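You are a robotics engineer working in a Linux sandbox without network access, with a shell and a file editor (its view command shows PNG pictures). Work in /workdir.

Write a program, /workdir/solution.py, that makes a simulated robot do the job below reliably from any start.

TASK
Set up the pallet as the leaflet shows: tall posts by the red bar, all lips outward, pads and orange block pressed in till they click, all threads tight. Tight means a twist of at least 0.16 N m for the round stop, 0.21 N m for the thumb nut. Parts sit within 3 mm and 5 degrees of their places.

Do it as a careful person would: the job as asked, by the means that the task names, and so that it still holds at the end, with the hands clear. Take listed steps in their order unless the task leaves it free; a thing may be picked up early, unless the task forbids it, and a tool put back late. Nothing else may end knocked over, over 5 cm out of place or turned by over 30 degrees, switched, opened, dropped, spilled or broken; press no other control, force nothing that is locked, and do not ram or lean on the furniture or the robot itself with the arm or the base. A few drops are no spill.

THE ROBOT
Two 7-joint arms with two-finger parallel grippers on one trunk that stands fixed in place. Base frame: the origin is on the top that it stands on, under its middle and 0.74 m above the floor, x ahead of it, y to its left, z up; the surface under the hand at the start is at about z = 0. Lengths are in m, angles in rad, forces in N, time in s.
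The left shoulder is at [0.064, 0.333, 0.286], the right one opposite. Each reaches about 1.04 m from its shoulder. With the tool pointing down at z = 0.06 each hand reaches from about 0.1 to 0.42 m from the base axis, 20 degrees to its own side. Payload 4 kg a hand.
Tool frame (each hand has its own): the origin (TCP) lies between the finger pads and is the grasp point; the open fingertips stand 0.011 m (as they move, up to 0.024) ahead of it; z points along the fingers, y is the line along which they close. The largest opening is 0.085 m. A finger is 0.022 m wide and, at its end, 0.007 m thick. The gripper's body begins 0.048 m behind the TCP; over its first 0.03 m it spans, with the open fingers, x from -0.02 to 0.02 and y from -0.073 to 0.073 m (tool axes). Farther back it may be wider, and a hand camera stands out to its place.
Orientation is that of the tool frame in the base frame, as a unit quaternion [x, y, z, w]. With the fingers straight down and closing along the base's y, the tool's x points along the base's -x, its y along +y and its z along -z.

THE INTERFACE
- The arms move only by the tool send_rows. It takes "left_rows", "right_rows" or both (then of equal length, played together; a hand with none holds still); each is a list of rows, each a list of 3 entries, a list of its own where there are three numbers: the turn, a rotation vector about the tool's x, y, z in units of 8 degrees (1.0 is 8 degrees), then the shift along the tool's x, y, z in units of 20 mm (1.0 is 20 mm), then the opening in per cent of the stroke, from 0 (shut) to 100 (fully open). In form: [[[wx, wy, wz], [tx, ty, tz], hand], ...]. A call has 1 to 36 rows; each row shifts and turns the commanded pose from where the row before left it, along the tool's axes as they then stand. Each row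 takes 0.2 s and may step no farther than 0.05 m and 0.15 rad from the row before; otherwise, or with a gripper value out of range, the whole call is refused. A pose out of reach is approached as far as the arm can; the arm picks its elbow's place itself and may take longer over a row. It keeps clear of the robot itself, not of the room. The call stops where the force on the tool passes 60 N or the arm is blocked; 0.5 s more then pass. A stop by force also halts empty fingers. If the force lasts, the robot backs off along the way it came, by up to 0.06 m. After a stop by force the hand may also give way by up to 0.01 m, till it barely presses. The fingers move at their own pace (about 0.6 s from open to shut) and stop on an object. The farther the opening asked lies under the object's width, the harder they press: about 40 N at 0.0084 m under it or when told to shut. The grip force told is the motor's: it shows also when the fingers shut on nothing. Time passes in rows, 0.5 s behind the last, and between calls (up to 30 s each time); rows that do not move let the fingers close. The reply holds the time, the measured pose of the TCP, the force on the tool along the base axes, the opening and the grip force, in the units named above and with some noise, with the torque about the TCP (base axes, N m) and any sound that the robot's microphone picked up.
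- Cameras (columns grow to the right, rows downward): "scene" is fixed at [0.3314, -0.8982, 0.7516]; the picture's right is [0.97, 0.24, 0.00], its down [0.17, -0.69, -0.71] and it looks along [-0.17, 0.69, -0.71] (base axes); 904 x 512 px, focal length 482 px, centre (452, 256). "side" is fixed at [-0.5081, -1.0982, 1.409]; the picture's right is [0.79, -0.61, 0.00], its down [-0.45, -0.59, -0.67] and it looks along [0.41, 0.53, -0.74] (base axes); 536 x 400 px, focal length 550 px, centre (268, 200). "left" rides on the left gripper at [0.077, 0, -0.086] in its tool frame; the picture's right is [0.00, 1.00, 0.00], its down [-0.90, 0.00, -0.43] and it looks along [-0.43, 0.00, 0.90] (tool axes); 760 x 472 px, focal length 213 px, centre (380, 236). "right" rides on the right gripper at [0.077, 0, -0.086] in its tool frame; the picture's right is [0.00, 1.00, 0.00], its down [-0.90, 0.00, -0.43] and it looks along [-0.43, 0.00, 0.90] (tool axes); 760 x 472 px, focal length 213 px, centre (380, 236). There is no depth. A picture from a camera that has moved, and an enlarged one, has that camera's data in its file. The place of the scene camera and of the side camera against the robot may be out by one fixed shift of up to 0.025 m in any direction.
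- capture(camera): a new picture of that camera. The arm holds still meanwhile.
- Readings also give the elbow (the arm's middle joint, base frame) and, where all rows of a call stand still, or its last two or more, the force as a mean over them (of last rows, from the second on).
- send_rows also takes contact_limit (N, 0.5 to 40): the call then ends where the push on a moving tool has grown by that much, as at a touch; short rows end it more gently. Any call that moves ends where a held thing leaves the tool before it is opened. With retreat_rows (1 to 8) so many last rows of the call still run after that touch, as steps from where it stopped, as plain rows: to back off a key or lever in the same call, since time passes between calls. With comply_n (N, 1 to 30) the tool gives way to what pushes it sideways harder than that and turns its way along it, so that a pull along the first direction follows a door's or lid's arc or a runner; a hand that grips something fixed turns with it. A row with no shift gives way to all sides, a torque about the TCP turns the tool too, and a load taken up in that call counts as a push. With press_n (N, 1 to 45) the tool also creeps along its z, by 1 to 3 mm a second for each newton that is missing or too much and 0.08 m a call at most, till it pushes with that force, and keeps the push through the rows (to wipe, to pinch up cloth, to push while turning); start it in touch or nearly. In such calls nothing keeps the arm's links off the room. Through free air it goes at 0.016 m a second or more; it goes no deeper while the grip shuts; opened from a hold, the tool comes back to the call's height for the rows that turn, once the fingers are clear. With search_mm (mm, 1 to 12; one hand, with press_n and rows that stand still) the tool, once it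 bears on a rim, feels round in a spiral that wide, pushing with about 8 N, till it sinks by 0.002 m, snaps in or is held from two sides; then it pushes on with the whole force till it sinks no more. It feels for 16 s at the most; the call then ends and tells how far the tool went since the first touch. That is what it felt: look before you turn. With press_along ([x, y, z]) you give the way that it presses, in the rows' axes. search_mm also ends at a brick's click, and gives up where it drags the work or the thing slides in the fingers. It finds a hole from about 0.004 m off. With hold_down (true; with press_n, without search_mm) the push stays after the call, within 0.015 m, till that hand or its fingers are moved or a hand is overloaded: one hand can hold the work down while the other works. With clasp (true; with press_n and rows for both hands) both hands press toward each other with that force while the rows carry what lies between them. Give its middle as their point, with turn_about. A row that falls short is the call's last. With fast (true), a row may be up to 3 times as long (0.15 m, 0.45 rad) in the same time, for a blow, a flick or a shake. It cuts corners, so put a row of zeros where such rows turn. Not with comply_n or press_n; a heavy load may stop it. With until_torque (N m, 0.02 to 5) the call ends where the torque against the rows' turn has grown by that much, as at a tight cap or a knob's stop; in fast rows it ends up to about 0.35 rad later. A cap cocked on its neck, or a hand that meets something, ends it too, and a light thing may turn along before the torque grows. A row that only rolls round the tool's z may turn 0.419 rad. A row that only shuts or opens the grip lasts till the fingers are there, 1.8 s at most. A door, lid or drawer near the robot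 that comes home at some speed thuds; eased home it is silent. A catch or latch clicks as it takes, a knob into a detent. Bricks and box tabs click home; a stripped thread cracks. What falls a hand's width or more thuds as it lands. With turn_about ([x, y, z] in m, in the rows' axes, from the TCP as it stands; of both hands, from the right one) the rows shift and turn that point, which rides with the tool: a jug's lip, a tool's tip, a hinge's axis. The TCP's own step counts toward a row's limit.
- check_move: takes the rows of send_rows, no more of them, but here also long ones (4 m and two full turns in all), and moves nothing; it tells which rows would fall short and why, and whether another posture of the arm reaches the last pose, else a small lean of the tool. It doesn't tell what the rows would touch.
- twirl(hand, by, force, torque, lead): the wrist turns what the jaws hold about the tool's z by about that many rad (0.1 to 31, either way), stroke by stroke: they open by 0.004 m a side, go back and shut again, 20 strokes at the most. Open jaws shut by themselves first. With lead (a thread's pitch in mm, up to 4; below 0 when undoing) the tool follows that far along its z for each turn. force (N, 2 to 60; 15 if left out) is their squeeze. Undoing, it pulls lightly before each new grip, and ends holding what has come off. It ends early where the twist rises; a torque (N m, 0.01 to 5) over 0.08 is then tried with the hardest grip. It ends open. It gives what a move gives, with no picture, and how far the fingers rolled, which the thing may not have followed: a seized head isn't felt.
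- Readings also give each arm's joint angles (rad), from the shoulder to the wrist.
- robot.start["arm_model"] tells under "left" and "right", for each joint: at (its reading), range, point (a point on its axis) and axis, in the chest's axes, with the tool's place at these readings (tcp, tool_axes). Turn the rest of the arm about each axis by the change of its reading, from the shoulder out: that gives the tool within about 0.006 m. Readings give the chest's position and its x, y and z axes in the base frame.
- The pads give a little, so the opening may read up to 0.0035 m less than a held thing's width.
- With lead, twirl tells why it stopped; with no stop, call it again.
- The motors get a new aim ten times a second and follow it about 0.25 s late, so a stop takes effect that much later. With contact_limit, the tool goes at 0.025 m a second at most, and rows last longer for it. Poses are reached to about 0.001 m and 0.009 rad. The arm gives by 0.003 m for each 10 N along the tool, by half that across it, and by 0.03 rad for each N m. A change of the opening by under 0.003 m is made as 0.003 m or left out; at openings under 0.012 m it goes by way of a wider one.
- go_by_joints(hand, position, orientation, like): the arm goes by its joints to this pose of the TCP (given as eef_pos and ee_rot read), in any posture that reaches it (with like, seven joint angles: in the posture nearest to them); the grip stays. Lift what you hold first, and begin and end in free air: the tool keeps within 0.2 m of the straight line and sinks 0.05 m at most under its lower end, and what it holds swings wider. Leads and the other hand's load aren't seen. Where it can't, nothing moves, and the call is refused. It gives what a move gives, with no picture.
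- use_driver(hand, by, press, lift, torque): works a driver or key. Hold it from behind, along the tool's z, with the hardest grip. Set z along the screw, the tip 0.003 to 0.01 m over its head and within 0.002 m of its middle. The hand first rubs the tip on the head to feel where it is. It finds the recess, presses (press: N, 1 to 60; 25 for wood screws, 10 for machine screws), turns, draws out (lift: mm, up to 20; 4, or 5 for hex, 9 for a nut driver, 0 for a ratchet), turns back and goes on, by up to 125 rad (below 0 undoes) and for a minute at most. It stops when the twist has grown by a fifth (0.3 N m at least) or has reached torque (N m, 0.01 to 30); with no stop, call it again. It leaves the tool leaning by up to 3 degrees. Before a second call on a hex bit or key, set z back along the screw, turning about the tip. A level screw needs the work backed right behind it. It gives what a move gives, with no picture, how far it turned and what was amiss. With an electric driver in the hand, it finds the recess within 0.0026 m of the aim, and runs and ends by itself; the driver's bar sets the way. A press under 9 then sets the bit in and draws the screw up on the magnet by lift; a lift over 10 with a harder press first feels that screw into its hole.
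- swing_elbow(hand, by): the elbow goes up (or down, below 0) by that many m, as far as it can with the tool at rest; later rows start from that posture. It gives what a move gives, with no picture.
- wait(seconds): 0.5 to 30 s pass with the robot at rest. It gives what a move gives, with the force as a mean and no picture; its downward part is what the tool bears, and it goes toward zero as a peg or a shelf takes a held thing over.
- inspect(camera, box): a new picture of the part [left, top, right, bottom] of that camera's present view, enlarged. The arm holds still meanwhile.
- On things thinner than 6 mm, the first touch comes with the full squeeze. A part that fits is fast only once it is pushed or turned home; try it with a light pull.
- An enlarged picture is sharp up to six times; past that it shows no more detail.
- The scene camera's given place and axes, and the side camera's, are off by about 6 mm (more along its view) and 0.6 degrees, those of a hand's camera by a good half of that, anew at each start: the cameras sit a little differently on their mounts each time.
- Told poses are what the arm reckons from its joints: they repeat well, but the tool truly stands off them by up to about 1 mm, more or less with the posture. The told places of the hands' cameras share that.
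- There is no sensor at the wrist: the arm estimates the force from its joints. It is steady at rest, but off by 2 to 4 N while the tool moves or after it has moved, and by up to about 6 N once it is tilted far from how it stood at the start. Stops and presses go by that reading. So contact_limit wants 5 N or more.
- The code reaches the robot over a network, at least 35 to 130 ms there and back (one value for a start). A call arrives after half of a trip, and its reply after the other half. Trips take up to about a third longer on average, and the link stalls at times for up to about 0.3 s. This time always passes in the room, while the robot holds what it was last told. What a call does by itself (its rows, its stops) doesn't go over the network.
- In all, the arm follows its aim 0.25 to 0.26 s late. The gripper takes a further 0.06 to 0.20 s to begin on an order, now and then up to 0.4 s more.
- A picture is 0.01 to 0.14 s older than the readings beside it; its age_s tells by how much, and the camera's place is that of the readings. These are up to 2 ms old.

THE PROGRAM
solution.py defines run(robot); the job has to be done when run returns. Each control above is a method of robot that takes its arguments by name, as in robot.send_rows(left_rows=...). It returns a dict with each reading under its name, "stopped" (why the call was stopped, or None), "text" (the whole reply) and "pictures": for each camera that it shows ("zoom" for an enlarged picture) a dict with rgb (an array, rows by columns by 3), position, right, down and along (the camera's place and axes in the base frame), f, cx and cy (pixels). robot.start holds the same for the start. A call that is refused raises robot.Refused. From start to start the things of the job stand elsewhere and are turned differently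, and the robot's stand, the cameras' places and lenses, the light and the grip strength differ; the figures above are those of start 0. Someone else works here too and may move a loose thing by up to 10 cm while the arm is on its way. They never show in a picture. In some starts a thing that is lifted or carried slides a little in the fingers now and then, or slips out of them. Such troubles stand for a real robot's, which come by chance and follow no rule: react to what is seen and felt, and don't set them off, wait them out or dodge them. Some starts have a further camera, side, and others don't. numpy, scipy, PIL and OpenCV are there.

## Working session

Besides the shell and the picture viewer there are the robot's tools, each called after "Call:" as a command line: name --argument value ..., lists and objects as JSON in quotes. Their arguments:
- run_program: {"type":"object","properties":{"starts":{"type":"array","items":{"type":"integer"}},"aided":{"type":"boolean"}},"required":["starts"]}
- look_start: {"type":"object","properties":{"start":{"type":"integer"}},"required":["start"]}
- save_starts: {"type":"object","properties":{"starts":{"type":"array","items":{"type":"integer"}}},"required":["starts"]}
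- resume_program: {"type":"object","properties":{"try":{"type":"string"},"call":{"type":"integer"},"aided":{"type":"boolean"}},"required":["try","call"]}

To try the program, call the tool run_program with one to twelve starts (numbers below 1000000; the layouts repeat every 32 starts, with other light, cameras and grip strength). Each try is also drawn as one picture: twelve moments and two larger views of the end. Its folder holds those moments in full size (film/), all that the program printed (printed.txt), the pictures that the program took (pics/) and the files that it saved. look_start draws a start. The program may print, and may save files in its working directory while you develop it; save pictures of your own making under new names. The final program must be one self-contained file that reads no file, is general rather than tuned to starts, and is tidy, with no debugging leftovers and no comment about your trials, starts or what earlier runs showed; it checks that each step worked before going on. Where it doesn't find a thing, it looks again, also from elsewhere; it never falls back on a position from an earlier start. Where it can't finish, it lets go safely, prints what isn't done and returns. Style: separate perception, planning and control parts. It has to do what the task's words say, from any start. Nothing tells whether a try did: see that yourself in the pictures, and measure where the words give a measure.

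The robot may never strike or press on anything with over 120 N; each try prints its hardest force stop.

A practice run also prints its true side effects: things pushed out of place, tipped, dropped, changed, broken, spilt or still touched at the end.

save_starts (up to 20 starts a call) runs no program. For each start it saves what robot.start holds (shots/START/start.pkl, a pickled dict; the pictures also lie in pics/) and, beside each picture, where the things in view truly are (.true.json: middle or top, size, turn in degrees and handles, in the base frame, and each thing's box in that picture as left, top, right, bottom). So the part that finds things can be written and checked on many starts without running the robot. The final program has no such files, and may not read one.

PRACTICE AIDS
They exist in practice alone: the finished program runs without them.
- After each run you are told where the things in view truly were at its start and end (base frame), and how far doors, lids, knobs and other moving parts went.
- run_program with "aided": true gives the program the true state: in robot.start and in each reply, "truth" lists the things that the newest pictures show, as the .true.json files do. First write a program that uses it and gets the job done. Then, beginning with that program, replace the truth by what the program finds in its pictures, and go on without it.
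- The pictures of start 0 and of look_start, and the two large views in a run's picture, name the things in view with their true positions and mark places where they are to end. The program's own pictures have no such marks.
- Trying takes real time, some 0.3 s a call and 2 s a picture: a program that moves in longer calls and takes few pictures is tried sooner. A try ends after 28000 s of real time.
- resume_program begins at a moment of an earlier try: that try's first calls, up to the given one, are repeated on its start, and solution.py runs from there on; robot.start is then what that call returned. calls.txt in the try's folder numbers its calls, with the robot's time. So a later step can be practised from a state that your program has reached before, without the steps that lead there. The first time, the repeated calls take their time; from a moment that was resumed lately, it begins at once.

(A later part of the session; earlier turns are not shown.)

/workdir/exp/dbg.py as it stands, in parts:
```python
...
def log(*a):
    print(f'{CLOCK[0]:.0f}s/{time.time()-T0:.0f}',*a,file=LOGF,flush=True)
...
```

Call:
run_program --starts '[44,45,46,47,48,50,51,52]'

```text
start 44: the program ran to its end; ended at 1668 s after 782 calls; force stops 0; side effects: none; picture: runs/033_start44/film.png
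truly, at the start (base frame, m): pallet deck middle [0.283, 0.106, 0.03], turned -84.0 degrees; tall post middle [0.488, 0.356, 0.042], turned 49.0 degrees; tall post middle [0.441, 0.423, 0.042], turned 92.0 degrees; short post middle [0.324, 0.507, 0.031], turned -18.0 degrees; short post middle [0.231, 0.324, 0.037], turned -86.0 degrees; end bar middle [0.357, -0.126, 0.024], turned -1.0 degrees; rest pad middle [0.094, -0.049, 0.009], turned 108.0 degrees; rest pad middle [0.148, -0.138, 0.009], turned 88.0 degrees; rest pad middle [0.104, -0.213, 0.009], turned 58.0 degrees; rest pad middle [0.374, -0.327, 0.009], turned 153.0 degrees; data block middle [0.338, -0.267, 0.016], turned -93.0 degrees; round stop middle [0.134, -0.227, 0.017], turned -64.0 degrees; thumb nut middle [0.432, -0.296, 0.009], turned -59.0 degrees; thumb nut middle [0.307, -0.37, 0.009], turned 40.0 degrees; bushes bin middle [0.663, -0.36, 0.363], turned -90.0 degrees; leaflet middle [0.548, 0.023, 0.133], turned -104.0 degrees
truly, at the end (base frame, m): pallet deck middle [0.283, 0.106, 0.03], turned -84.0 degrees; tall post middle [0.22, 0.168, 0.056], turned 96.0 degrees; tall post middle [0.332, 0.18, 0.056], turned -84.0 degrees; short post middle [0.233, 0.049, 0.045], turned 97.0 degrees; short post middle [0.345, 0.061, 0.045], turned -84.0 degrees; end bar middle [0.269, 0.234, 0.036], turned -84.0 degrees; rest pad middle [0.342, 0.06, 0.058], turned 133.0 degrees; rest pad middle [0.223, 0.169, 0.08], turned -158.0 degrees; rest pad middle [0.236, 0.049, 0.058], turned -121.0 degrees; rest pad middle [0.329, 0.18, 0.08], turned 1.0 degrees; data block middle [0.282, 0.114, 0.028], turned 96.0 degrees; round stop middle [0.295, -0.005, 0.056], turned 49.0 degrees; thumb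 nut middle [0.241, 0.231, 0.054], turned 66.0 degrees; thumb nut middle [0.297, 0.237, 0.054], turned -157.0 degrees; bushes bin middle [0.663, -0.36, 0.363], turned -90.0 degrees; dowels bin middle [0.663, 0.56, 0.363], turned -90.0 degrees
The pallet is set up.

start 45: the program ran to its end; ended at 1691 s after 823 calls; force stops 0; side effects: none; picture: runs/033_start45/film.png
truly, at the start (base frame, m): pallet deck middle [0.255, -0.149, 0.03], turned -16.0 degrees; tall post middle [0.334, 0.206, 0.042], turned -2.0 degrees; tall post middle [0.464, 0.059, 0.042], turned 90.0 degrees; short post middle [0.111, 0.077, 0.031], turned -170.0 degrees; short post middle [0.245, 0.045, 0.037], turned -90.0 degrees; end bar middle [0.32, -0.433, 0.024], turned -90.0 degrees; rest pad middle [0.232, -0.301, 0.009], turned -92.0 degrees; rest pad middle [0.228, -0.48, 0.015], turned -90.0 degrees; rest pad middle [0.228, -0.53, 0.015], turned -90.0 degrees; rest pad middle [0.087, -0.556, 0.009], turned -36.0 degrees; data block middle [0.441, -0.562, 0.01], turned -52.0 degrees; round stop middle [0.156, -0.521, 0.018], turned 15.0 degrees; thumb nut middle [0.299, -0.646, 0.009], turned 138.0 degrees; thumb nut middle [0.377, -0.335, 0.009], turned 176.0 degrees; pad board middle [0.29, -0.505, 0.007], turned -90.0 degrees; post holder middle [0.29, 0.09, 0.009], turned -90.0 degrees
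truly, at the end (base frame, m): pallet deck middle [0.255, -0.149, 0.03], turned -16.0 degrees; tall post middle [0.174, -0.184, 0.056], turned 163.0 degrees; tall post middle [0.205, -0.077, 0.056], turned -16.0 degrees; short post middle [0.32, -0.11, 0.045], turned -16.0 degrees; short post middle [0.289, -0.218, 0.045], turned 164.0 degrees; end bar middle [0.132, -0.114, 0.036], turned -16.0 degrees; rest pad middle [0.204, -0.079, 0.08], turned 69.0 degrees; rest pad middle [0.29, -0.215, 0.058], turned 56.0 degrees; rest pad middle [0.174, -0.181, 0.08], turned -118.0 degrees; rest pad middle [0.319, -0.113, 0.058], turned 118.0 degrees; data block middle [0.247, -0.147, 0.028], turned 164.0 degrees; round stop middle [0.362, -0.18, 0.056], turned 96.0 degrees; thumb nut middle [0.124, -0.14, 0.054], turned 79.0 degrees; thumb nut middle [0.14, -0.086, 0.054], turned 171.0 degrees; dowels bin middle [0.663, 0.26, 0.363], turned -90.0 degrees
The pallet is set up.

start 46: the program ran to its end; ended at 2038 s after 1029 calls; force stops 0; side effects: none; picture: runs/033_start46/film.png
truly, at the start (base frame, m): pallet deck middle [0.29, 0.1, 0.03], turned -90.0 degrees; tall post middle [0.299, 0.54, 0.042], turned 148.0 degrees; tall post middle [0.437, 0.387, 0.017], turned 4.0 degrees; short post middle [0.137, 0.448, 0.019], turned 65.0 degrees; short post middle [0.165, 0.259, 0.019], turned -37.0 degrees; end bar middle [0.312, -0.151, 0.024], turned -94.0 degrees; rest pad middle [0.116, -0.016, 0.009], turned -149.0 degrees; rest pad middle [0.217, -0.192, 0.015], turned -94.0 degrees; rest pad middle [0.153, -0.255, 0.009], turned -82.0 degrees; rest pad middle [0.093, -0.193, 0.009], turned 45.0 degrees; data block middle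 [0.338, -0.417, 0.01], turned 29.0 degrees; round stop middle [0.404, -0.116, 0.018], turned 135.0 degrees; thumb nut middle [0.42, -0.257, 0.009], turned 44.0 degrees; thumb nut middle [0.213, -0.312, 0.022], turned -62.0 degrees; leaflet middle [0.546, 0.157, 0.133], turned -92.0 degrees; bushes bin middle [0.663, -0.36, 0.363], turned -90.0 degrees
truly, at the end (base frame, m): pallet deck middle [0.29, 0.1, 0.03], turned -90.0 degrees; tall post middle [0.346, 0.168, 0.056], turned -90.0 degrees; tall post middle [0.234, 0.168, 0.056], turned 90.0 degrees; short post middle [0.346, 0.048, 0.045], turned -90.0 degrees; short post middle [0.234, 0.048, 0.045], turned 90.0 degrees; end bar middle [0.29, 0.228, 0.036], turned -90.0 degrees; rest pad middle [0.237, 0.168, 0.08], turned -8.0 degrees; rest pad middle [0.343, 0.048, 0.058], turned -14.0 degrees; rest pad middle [0.237, 0.048, 0.058], turned -97.0 degrees; rest pad middle [0.343, 0.168, 0.08], turned 159.0 degrees; data block middle [0.29, 0.108, 0.028], turned -90.0 degrees; round stop middle [0.29, -0.012, 0.056], turned 119.0 degrees; thumb nut middle [0.318, 0.228, 0.054], turned 4.0 degrees; thumb nut middle [0.262, 0.228, 0.054], turned -44.0 degrees; bushes bin middle [0.663, -0.36, 0.363], turned -90.0 degrees; dowels bin middle [0.663, 0.56, 0.363], turned -90.0 degrees
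The pallet is set up.

start 47: the program ran to its end; ended at 1571 s after 765 calls; force stops 0; side effects: none; picture: runs/033_start47/film.png
truly, at the start (base frame, m): pallet deck middle [0.321, 0.215, 0.03], turned -100.0 degrees; tall post middle [0.438, 0.511, 0.042], turned 144.0 degrees; tall post middle [0.329, 0.446, 0.048], turned -92.0 degrees; short post middle [0.242, 0.539, 0.037], turned -92.0 degrees; short post middle [0.082, 0.47, 0.031], turned 88.0 degrees; end bar middle [0.301, -0.008, 0.024], turned -132.0 degrees; rest pad middle [0.141, 0.084, 0.009], turned -29.0 degrees; rest pad middle [0.228, -0.08, 0.015], turned -90.0 degrees; rest pad middle [0.151, -0.145, 0.009], turned -164.0 degrees; rest pad middle [0.092, -0.084, 0.009], turned -42.0 degrees; data block middle [0.292, -0.237, 0.01], turned -169.0 degrees; round stop middle [0.278, -0.129, 0.031], turned 94.0 degrees; thumb nut middle [0.154, 0.008, 0.009], turned 44.0 degrees; thumb nut middle [0.167, -0.078, 0.009], turned 96.0 degrees; dowels bin middle [0.663, 0.66, 0.363], turned -90.0 degrees; post holder middle [0.285, 0.493, 0.009], turned -92.0 degrees
truly, at the end (base frame, m): pallet deck middle [0.321, 0.216, 0.03], turned -100.0 degrees; tall post middle [0.387, 0.273, 0.056], turned -100.0 degrees; tall post middle [0.277, 0.292, 0.056], turned 81.0 degrees; short post middle [0.368, 0.155, 0.045], turned -100.0 degrees; short post middle [0.257, 0.173, 0.045], turned 80.0 degrees; end bar middle [0.342, 0.341, 0.036], turned -100.0 degrees; rest pad middle [0.28, 0.292, 0.08], turned -39.0 degrees; rest pad middle [0.26, 0.173, 0.058], turned -154.0 degrees; rest pad middle [0.385, 0.273, 0.08], turned -101.0 degrees; rest pad middle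 [0.365, 0.155, 0.058], turned -115.0 degrees; data block middle [0.322, 0.223, 0.028], turned -99.0 degrees; round stop middle [0.302, 0.105, 0.056], turned -129.0 degrees; thumb nut middle [0.314, 0.346, 0.054], turned -1.0 degrees; thumb nut middle [0.37, 0.337, 0.054], turned 89.0 degrees; bushes bin middle [0.663, -0.26, 0.363], turned -90.0 degrees
The pallet is set up.

start 48: the program ran to its end; ended at 1705 s after 800 calls; force stops 0; side effects: none; picture: runs/033_start48/film.png
truly, at the start (base frame, m): pallet deck middle [0.297, -0.019, 0.03], turned 84.0 degrees; tall post middle [0.325, 0.44, 0.017], turned -98.0 degrees; tall post middle [0.429, 0.203, 0.042], turned -18.0 degrees; short post middle [0.061, 0.202, 0.031], turned 77.0 degrees; short post middle [0.246, 0.137, 0.019], turned 20.0 degrees; end bar middle [0.352, -0.249, 0.024], turned -93.0 degrees; rest pad middle [0.131, -0.26, 0.009], turned -164.0 degrees; rest pad middle [0.228, -0.28, 0.015], turned -90.0 degrees; rest pad middle [0.228, -0.33, 0.015], turned -90.0 degrees; rest pad middle [0.286, -0.455, 0.009], turned -155.0 degrees; data block middle [0.502, -0.371, 0.01], turned -144.0 degrees; round stop middle [0.389, -0.438, 0.018], turned 156.0 degrees; thumb nut middle [0.168, -0.326, 0.009], turned -141.0 degrees; thumb nut middle [0.168, -0.412, 0.009], turned -93.0 degrees; leaflet middle [0.563, -0.065, 0.133], turned -83.0 degrees; bushes bin middle [0.663, -0.46, 0.363], turned -90.0 degrees
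truly, at the end (base frame, m): pallet deck middle [0.297, -0.019, 0.03], turned 84.0 degrees; tall post middle [0.345, -0.092, 0.056], turned -96.0 degrees; tall post middle [0.234, -0.081, 0.056], turned 84.0 degrees; short post middle [0.247, 0.039, 0.045], turned 84.0 degrees; short post middle [0.358, 0.027, 0.045], turned -96.0 degrees; end bar middle [0.283, -0.146, 0.036], turned 84.0 degrees; rest pad middle [0.237, -0.081, 0.08], turned -61.0 degrees; rest pad middle [0.355, 0.028, 0.058], turned 94.0 degrees; rest pad middle [0.25, 0.039, 0.058], turned 26.0 degrees; rest pad middle [0.342, -0.091, 0.08], turned -137.0 degrees; data block middle [0.296, -0.027, 0.028], turned 84.0 degrees; round stop middle [0.309, 0.093, 0.056], turned 61.0 degrees; thumb nut middle [0.256, -0.143, 0.054], turned 13.0 degrees; thumb nut middle [0.311, -0.149, 0.054], turned -124.0 degrees; dowels bin middle [0.663, 0.46, 0.363], turned -90.0 degrees; bushes bin middle [0.663, -0.46, 0.363], turned -90.0 degrees
The pallet is set up.

start 50: the program ran to its end; ended at 1724 s after 814 calls; force stops 0; side effects: none; picture: runs/033_start50/film.png
truly, at the start (base frame, m): pallet deck middle [0.236, 0.099, 0.03], turned 165.0 degrees; tall post middle [0.355, 0.483, 0.042], turned -123.0 degrees; tall post middle [0.443, 0.353, 0.042], turned 86.0 degrees; short post middle [0.129, 0.389, 0.019], turned -94.0 degrees; short post middle [0.237, 0.283, 0.037], turned -90.0 degrees; end bar middle [0.36, -0.154, 0.024], turned -97.0 degrees; rest pad middle [0.114, -0.178, 0.009], turned 15.0 degrees; rest pad middle [0.237, -0.213, 0.015], turned -91.0 degrees; rest pad middle [0.237, -0.263, 0.015], turned -91.0 degrees; rest pad middle [0.197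, -0.426, 0.009], turned -131.0 degrees; data block middle [0.356, -0.308, 0.016], turned -91.0 degrees; round stop middle [0.154, -0.29, 0.018], turned 175.0 degrees; thumb nut middle [0.301, -0.203, 0.022], turned 133.0 degrees; thumb nut middle [0.396, -0.392, 0.009], turned -71.0 degrees; bushes bin middle [0.663, -0.41, 0.363], turned -90.0 degrees; leaflet middle [0.548, 0.059, 0.133], turned -97.0 degrees
truly, at the end (base frame, m): pallet deck middle [0.236, 0.099, 0.03], turned 165.0 degrees; tall post middle [0.288, 0.028, 0.056], turned 165.0 degrees; tall post middle [0.316, 0.136, 0.056], turned -15.0 degrees; short post middle [0.2, 0.167, 0.045], turned -15.0 degrees; short post middle [0.171, 0.058, 0.045], turned 165.0 degrees; end bar middle [0.36, 0.067, 0.036], turned 165.0 degrees; rest pad middle [0.315, 0.133, 0.08], turned -17.0 degrees; rest pad middle [0.199, 0.164, 0.058], turned -65.0 degrees; rest pad middle [0.172, 0.061, 0.058], turned 74.0 degrees; rest pad middle [0.288, 0.031, 0.08], turned 63.0 degrees; data block middle [0.244, 0.097, 0.028], turned -14.0 degrees; round stop middle [0.128, 0.128, 0.056], turned -83.0 degrees; thumb nut middle [0.367, 0.094, 0.054], turned -3.0 degrees; thumb nut middle [0.353, 0.04, 0.054], turned 134.0 degrees; bushes bin middle [0.663, -0.41, 0.363], turned -90.0 degrees; dowels bin middle [0.663, 0.51, 0.363], turned -90.0 degrees
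The pallet is set up.

start 51: the program ran to its end; ended at 1667 s after 820 calls; force stops 0; side effects: none; picture: runs/033_start51/film.png
truly, at the start (base frame, m): pallet deck middle [0.216, -0.093, 0.03], turned 90.0 degrees; tall post middle [0.358, 0.35, 0.042], turned -12.0 degrees; tall post middle [0.367, 0.132, 0.048], turned -82.0 degrees; short post middle [0.12, 0.241, 0.031], turned -101.0 degrees; short post middle [0.117, 0.117, 0.031], turned 25.0 degrees; end bar middle [0.32, -0.333, 0.024], turned -90.0 degrees; rest pad middle [0.165, -0.296, 0.009], turned -41.0 degrees; rest pad middle [0.296, -0.272, 0.009], turned 42.0 degrees; rest pad middle [0.219, -0.542, 0.009], turned -11.0 degrees; data block middle [0.346, -0.531, 0.01], turned -3.0 degrees; round stop middle [0.49, -0.323, 0.018], turned 37.0 degrees; thumb nut middle [0.424, -0.11, 0.009], turned -51.0 degrees; thumb nut middle [0.407, -0.55, 0.009], turned -131.0 degrees; bushes bin middle [0.663, -0.56, 0.363], turned -90.0 degrees; leaflet middle [0.581, -0.081, 0.133], turned -92.0 degrees; pad board middle [0.29, -0.405, 0.007], turned -90.0 degrees
truly, at the end (base frame, m): pallet deck middle [0.217, -0.092, 0.03], turned 90.0 degrees; tall post middle [0.161, -0.16, 0.056], turned 90.0 degrees; tall post middle [0.273, -0.16, 0.056], turned -90.0 degrees; short post middle [0.273, -0.04, 0.045], turned -91.0 degrees; short post middle [0.161, -0.039, 0.045], turned 90.0 degrees; end bar middle [0.216, -0.22, 0.036], turned 90.0 degrees; rest pad middle [0.27, -0.16, 0.08], turned -10.0 degrees; rest pad middle [0.164, -0.16, 0.08], turned 113.0 degrees; rest pad middle [0.27, -0.04, 0.058], turned 138.0 degrees; rest pad middle [0.164, -0.039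, 0.058], turned 37.0 degrees; data block middle [0.217, -0.1, 0.028], turned -90.0 degrees; round stop middle [0.218, 0.02, 0.056], turned -123.0 degrees; thumb nut middle [0.188, -0.22, 0.054], turned -73.0 degrees; thumb nut middle [0.244, -0.22, 0.054], turned -89.0 degrees; dowels bin middle [0.663, 0.36, 0.363], turned -90.0 degrees; bushes bin middle [0.663, -0.56, 0.363], turned -90.0 degrees
The pallet is set up.

start 52: the program ran to its end; ended at 1791 s after 887 calls; force stops 0; side effects: none; picture: runs/033_start52/film.png
truly, at the start (base frame, m): pallet deck middle [0.175, 0.037, 0.03], turned 90.0 degrees; tall post middle [0.265, 0.434, 0.042], turned 148.0 degrees; tall post middle [0.335, 0.245, 0.048], turned -90.0 degrees; short post middle [0.141, 0.404, 0.019], turned 70.0 degrees; short post middle [0.121, 0.249, 0.031], turned -158.0 degrees; end bar middle [0.304, -0.195, 0.023], turned 8.0 degrees; rest pad middle [0.361, -0.098, 0.009], turned -146.0 degrees; rest pad middle [0.228, -0.28, 0.015], turned -90.0 degrees; rest pad middle [0.228, -0.33, 0.015], turned -90.0 degrees; rest pad middle [0.195, -0.445, 0.009], turned 121.0 degrees; data block middle [0.454, -0.412, 0.01], turned -37.0 degrees; round stop middle [0.253, -0.449, 0.018], turned -84.0 degrees; thumb nut middle [0.167, -0.333, 0.009], turned -65.0 degrees; thumb nut middle [0.3, -0.465, 0.009], turned 95.0 degrees; leaflet middle [0.555, 0.032, 0.133], turned -85.0 degrees; pad board middle [0.29, -0.305, 0.007], turned -90.0 degrees
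truly, at the end (base frame, m): pallet deck middle [0.175, 0.037, 0.03], turned 90.0 degrees; tall post middle [0.119, -0.031, 0.056], turned 90.0 degrees; tall post middle [0.231, -0.032, 0.056], turned -90.0 degrees; short post middle [0.231, 0.089, 0.045], turned -90.0 degrees; short post middle [0.119, 0.089, 0.045], turned 89.0 degrees; end bar middle [0.175, -0.091, 0.036], turned -90.0 degrees; rest pad middle [0.122, -0.031, 0.08], turned 102.0 degrees; rest pad middle [0.122, 0.089, 0.058], turned -4.0 degrees; rest pad middle [0.228, 0.089, 0.058], turned -90.0 degrees; rest pad middle [0.228, -0.032, 0.08], turned 54.0 degrees; data block middle [0.175, 0.029, 0.028], turned -90.0 degrees; round stop middle [0.175, 0.149, 0.056], turned -159.0 degrees; thumb nut middle [0.203, -0.091, 0.054], turned -89.0 degrees; thumb nut middle [0.147, -0.091, 0.054], turned 139.0 degrees; bushes bin middle [0.663, -0.46, 0.363], turned -90.0 degrees
The pallet is set up.
```

```bash
cd /workdir; ls runs/033_start44; export PYTHONPATH=$PYTHONPATH:tools OMP_NUM_THREADS=1; python3 tools/lg.py '033_start*' | grep -E "^##|TROUBLE|search|refused|shove|dump|gone|end " | cut -c1-120 | head -70; for s in 44 46 51; do grep "there?" runs/033_start$s/log.txt | tail -17 | cut -d' ' -f3- | tr '\n' ';'; echo; done; tail -3 runs/033_start44/calls.txt | cut -c1-300
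```

```text
calls.txt
film
film.png
log.txt
pics
printed.txt
rec.pkl
solution.py
## 033_start44
1668 end 343 MB cpu 64
## 033_start45
312 press search off [0.1 -1.1 -0.1] [0.42 0.58 0.88] it sank and bears again
977 refused it found no way there; nothing moved right [0.08 0.72 0.56 2.23 0.25 0.86 -2.66] [0.88 0.71 -0.01 1.68 0.46 
1691 end 340 MB cpu 78
## 033_start46
371 TROUBLE nut the nut is not where it was
717 TROUBLE nut the stop has shifted
1588 TROUBLE short post the short post is not where it was
1588 TROUBLE short post the left arm was stopped: stopped (left hand): the held thing left the tool
1674 TROUBLE short post the short post has shifted
1699 refused it found no way there; nothing moved right [-0.12 0.71 -0. 2.04 -1.11 0.91 2.63] [-0.09 0.67 0.03 2.05 -1.1
2038 end 344 MB cpu 92
## 033_start47
902 refused it found no way there; nothing moved left [1.61 0.79 0. 1.73 0.95 1.03 -2.36] [1.39 0.53 -0.04 2.12 0.81 1.0
1571 end 330 MB cpu 61
## 033_start48
284 press search off [-0.4 -1.4 0.4] [2.09 -0.3 1.49] it sank and bears again
1522 press search off [-1.6 2.7 0.7] [1.35 -1.03 0.38] it sank and bears again
1705 end 347 MB cpu 72
## 033_start50
1617 press search off [-0.7 -0.8 0.8] [1. 1.38 3.87] it sank and bears again
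1638 TROUBLE pad the pad has shifted
1724 end 348 MB cpu 74
## 033_start51
283 press search off [1.2 0.2 -1.1] [-1.17 -1.95 -0.03] it sank and bears again
1667 end 344 MB cpu 64
## 033_start52
323 TROUBLE bar the bar is not where it was
1791 end 348 MB cpu 86
pad board 14 16;pad board 14 16;post holder 36 38;post holder 36 38;bar 172 203;nut 157 180;short post 327 340;block 242 247;pad 142 147;nut 129 149;tall post 379 400;short post 267 282;pad 132 135;pad 125 128;tall post 370 397;stop 149 185;pad 107 110;
pad board 73 86;pad board 73 86;post holder 30 31;post holder 30 31;bar 135 158;stop 217 242;tall post 270 284;nut 98 102;pad 63 68;pad 116 121;block 166 170;tall post 61 69;pad 0 0;short post 315 331;pad 144 146;nut 65 78;short post 270 285;
pad board 23 55;pad board 23 55;post holder 36 41;post holder 36 41;bar 94 145;short post 241 289;tall post 255 292;nut 44 55;nut 50 58;pad 31 45;pad 107 117;tall post 279 305;short post 248 278;stop 252 306;pad 72 81;block 172 203;pad 112 121;
780 1662.0 s inspect
781 1665.0 s go_by_joints
782 1667.6 s go_by_joints
```

```bash
cd /workdir; python3 - <<'E'
import glob,re
n=0;bad=0
for d in sorted(glob.glob('runs/03[23]_start*')):
    txt=open(d+'/log.txt').read()
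    steps=re.split(r'\n(?=\S+ ===== )',txt)[1:]
    out=[]
    for s in steps:
        kind=s.split('\n')[0].split('===== ')[1]
        if kind in('pad','block'):
            c=[l for l in s.split('\n') if (' press ' in l or ' push ' in l) and ('snap' in l or 'click' in l)]
            n+=1
            if not c: bad+=1; out.append(kind+':NOCLICK'); print(d, '\n'.join(l[:170] for l in s.split('\n') if ' press ' in l or ' push ' in l or 'on seat' in l))
            else: out.append(kind+':'+c[0].split()[1]+c[0].split()[2])
        if kind in('nut','stop'):
            tw=[l for l in s.split('\n') if ' twirl ' in l]
            out.append(kind+':'+str(len(tw))+'/'+str(sum('rose' in l for l in tw)))
    print(d[5:],' '.join(out))
print(n,bad)
E
grep " twirl " runs/033_start44/log.txt | cut -c1-150 | head -14
```

```text
032_start17 block:press20 nut:18/0 nut:18/0 stop:13/0 pad:press20 pad:press20 pad:press20 pad:press20
032_start22 block:press20 nut:18/0 nut:18/0 stop:12/0 pad:press20 pad:press20 pad:press20 pad:press20
032_start28 block:press20 nut:18/0 nut:18/0 stop:12/0 pad:press20 pad:press20 pad:press20 pad:press20
032_start29 block:press20 nut:18/0 nut:18/0 stop:12/0 pad:press20 pad:press20 pad:press20 pad:press20
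032_start31 block:press20 nut:18/0 nut:18/0 stop:12/0 pad:press20 pad:press20 pad:press20 pad:press20
032_start37 block:press20 nut:18/0 nut:18/0 stop:12/0 pad:press20 pad:press20 pad:press20 pad:press20
032_start41 block:press20 nut:18/0 nut:28/0 stop:12/0 pad:press20 pad:press20 pad:press20 pad:press20
032_start43 block:press20 nut:19/0 nut:19/0 stop:12/0 pad:press20 pad:press20 pad:press20 pad:press20
033_start44 block:press20 nut:19/0 nut:19/0 stop:12/0 pad:press20 pad:press20 pad:press20 pad:press20
033_start45 block:press20 nut:19/0 nut:19/0 stop:12/0 pad:press20 pad:press20 pad:press20 pad:press20
033_start46 block:press20 nut:18/0 nut:17/0 stop:12/0 pad:press20 pad:press20 pad:press20 pad:press20
033_start47 block:press20 nut:18/0 nut:17/0 stop:12/0 pad:press20 pad:press20 pad:press20 pad:press20
033_start48 block:press20 nut:18/0 nut:18/0 stop:13/0 pad:press20 pad:press20 pad:press20 pad:press20
033_start50 block:press20 nut:18/0 nut:18/0 stop:12/0 pad:press20 pad:press20 pad:press20 pad:press20
033_start51 block:press20 nut:18/0 nut:18/0 stop:13/0 pad:press20 pad:press20 pad:press20 pad:press20
033_start52 block:press20 nut:17/0 nut:18/0 stop:12/0 pad:press20 pad:press20 pad:press20 pad:press20
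80 0
399s/253 twirl None 0.3 18 [ 0.4  0.4 -0.1] 2.5 41.6 
412s/257 twirl None 0.3 18 [ 0.1  0.3 -0.6] 2.5 41.2 
426s/261 twirl None 0.3 18 [-0.2  0.4 -0.6] 2.5 40.7 
439s/266 twirl None 0.3 18 [ 1.   0.5 -0.7] 2.5 41.2 
452s/271 twirl None 0.3 18 [ 0.8  0.4 -0.8] 2.5 41.6 
465s/276 twirl None 0.3 18 [ 0.3  0.2 -1.4] 2.5 41.6 
478s/281 twirl None 0.3 18 [0.5 0.3 0.6] 2.5 41.2 
492s/286 twirl None 0.3 18 [0.4 0.3 0.3] 2.5 41.2 
505s/291 twirl None 0.3 18 [-0.2  0.5 -0. ] 2.5 41.6 
518s/296 twirl None 0.3 18 [ 0.8  0.5 -0. ] 2.5 42.1 
531s/301 twirl None 0.3 18 [ 0.3  0.4 -0.4] 2.5 41.6 
545s/307 twirl None 0.3 18 [-0.1  0.3 -0.9] 2.5 41.2 
558s/312 twirl None 0.3 18 [ 0.4  0.5 -1.2] 2.5 41.6 
571s/317 twirl None 0.3 18 [0.1 0.2 1.1] 2.5 42.1 
```

```bash
cd /workdir; grep " twirl " runs/033_start44/log.txt | cut -c1-150 | sed -n '15,19p;45,50p'; for d in runs/03[23]_start*; do grep " twirl " $d/log.txt | grep -v "twirl None" | sed 's/.*twirl //' | cut -c1-35 ; done | sort | uniq -c; grep -c "" runs/032_start41/log.txt; grep " twirl " runs/032_start41/log.txt | cut -c1-130 | sed -n '30,46p'; grep -l -i crack runs/03*/log.txt
```

```text
584s/323 twirl None 0.3 18 [ 0.7  0.4 -2.3] 2.51 41.6 
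601s/329 twirl the twist at the wrist ros 0.3 18 [ 0.7 -0.4 -0.1] 0.57 41.2 
615s/335 twirl the twist at the wrist ros 0.3 60 [ 0.4  0.4 -0.3] 0.05 41.2 
624s/339 twirl None 0.6 60 [ 0.4 -0.2 -0.1] 1.1 40.7 
634s/343 twirl None 0.6 60 [0.5 1.1 0.1] 1.1 42.1 
1157s/551 twirl None 0.25 18 [ 0.2  0.1 -0.5] 2.5 51.5 
1170s/557 twirl None 0.25 18 [ 0.7  0.3 -0.8] 2.5 52.0 
1183s/563 twirl None 0.25 18 [ 0.3  0.1 -1.5] 2.5 51.5 
1204s/571 twirl the twist at the wrist ros 0.25 18 [0.2 0.  0.2] 1.47 52.4 
1221s/576 twirl the twist at the wrist ros 0.25 60 [0.1 0.5 0.1] 0.05 51.5 
1235s/580 twirl the twist at the wrist ros 0.5 60 [0.1 0.8 0.2] 0.15 52.0 
     14 the twist at the wrist ros 0.25 18 
     16 the twist at the wrist ros 0.25 60 
      5 the twist at the wrist ros 0.3 18 [
     32 the twist at the wrist ros 0.3 60 [
     16 the twist at the wrist ros 0.5 60 [
      7 the twist at the wrist ros 0.6 60 [
723
913s/457 twirl None 0.3 18 [-1.1  0.7 -0.6] 1.57 42.1 
924s/461 twirl None 0.3 18 [-0.7  0.6 -0.6] 1.57 42.1 
934s/466 twirl None 0.3 18 [-0.5  0.6 -0.6] 1.57 42.1 
945s/470 twirl None 0.3 18 [-0.6  0.7 -0.9] 1.57 42.1 
956s/476 twirl None 0.3 18 [-0.8  0.9 -0.1] 1.57 42.1 
966s/481 twirl None 0.3 18 [-0.8  0.7 -0.3] 1.57 42.1 
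977s/486 twirl None 0.3 18 [-1.5  0.8 -0.1] 1.57 42.1 
988s/492 twirl None 0.3 18 [-1.   0.5 -0.2] 1.57 41.6 
998s/497 twirl None 0.3 18 [-0.4  0.5 -0.2] 1.57 41.6 
1009s/501 twirl None 0.3 18 [-0.2  0.7 -0.4] 1.57 41.6 
1020s/506 twirl None 0.3 18 [-0.4  0.8 -0.2] 1.57 41.6 
1031s/510 twirl None 0.3 18 [-1.5  0.7 -0.6] 1.57 41.6 
1041s/515 twirl None 0.3 18 [-0.8  0.7 -0.8] 1.57 41.6 
1062s/523 twirl None 0.3 60 [-0.2  0.5  1. ] 1.39 41.6 
1078s/530 twirl the twist at the wrist ros 0.3 60 [-0.1  0.7  0.3] 0.32 42.3 
1087s/534 twirl None 0.6 60 [-1.8 -0.2 -0.5] 1.1 42.1 
1097s/538 twirl None 0.6 60 [-0.8  0.4  0.8] 1.1 42.1 
```

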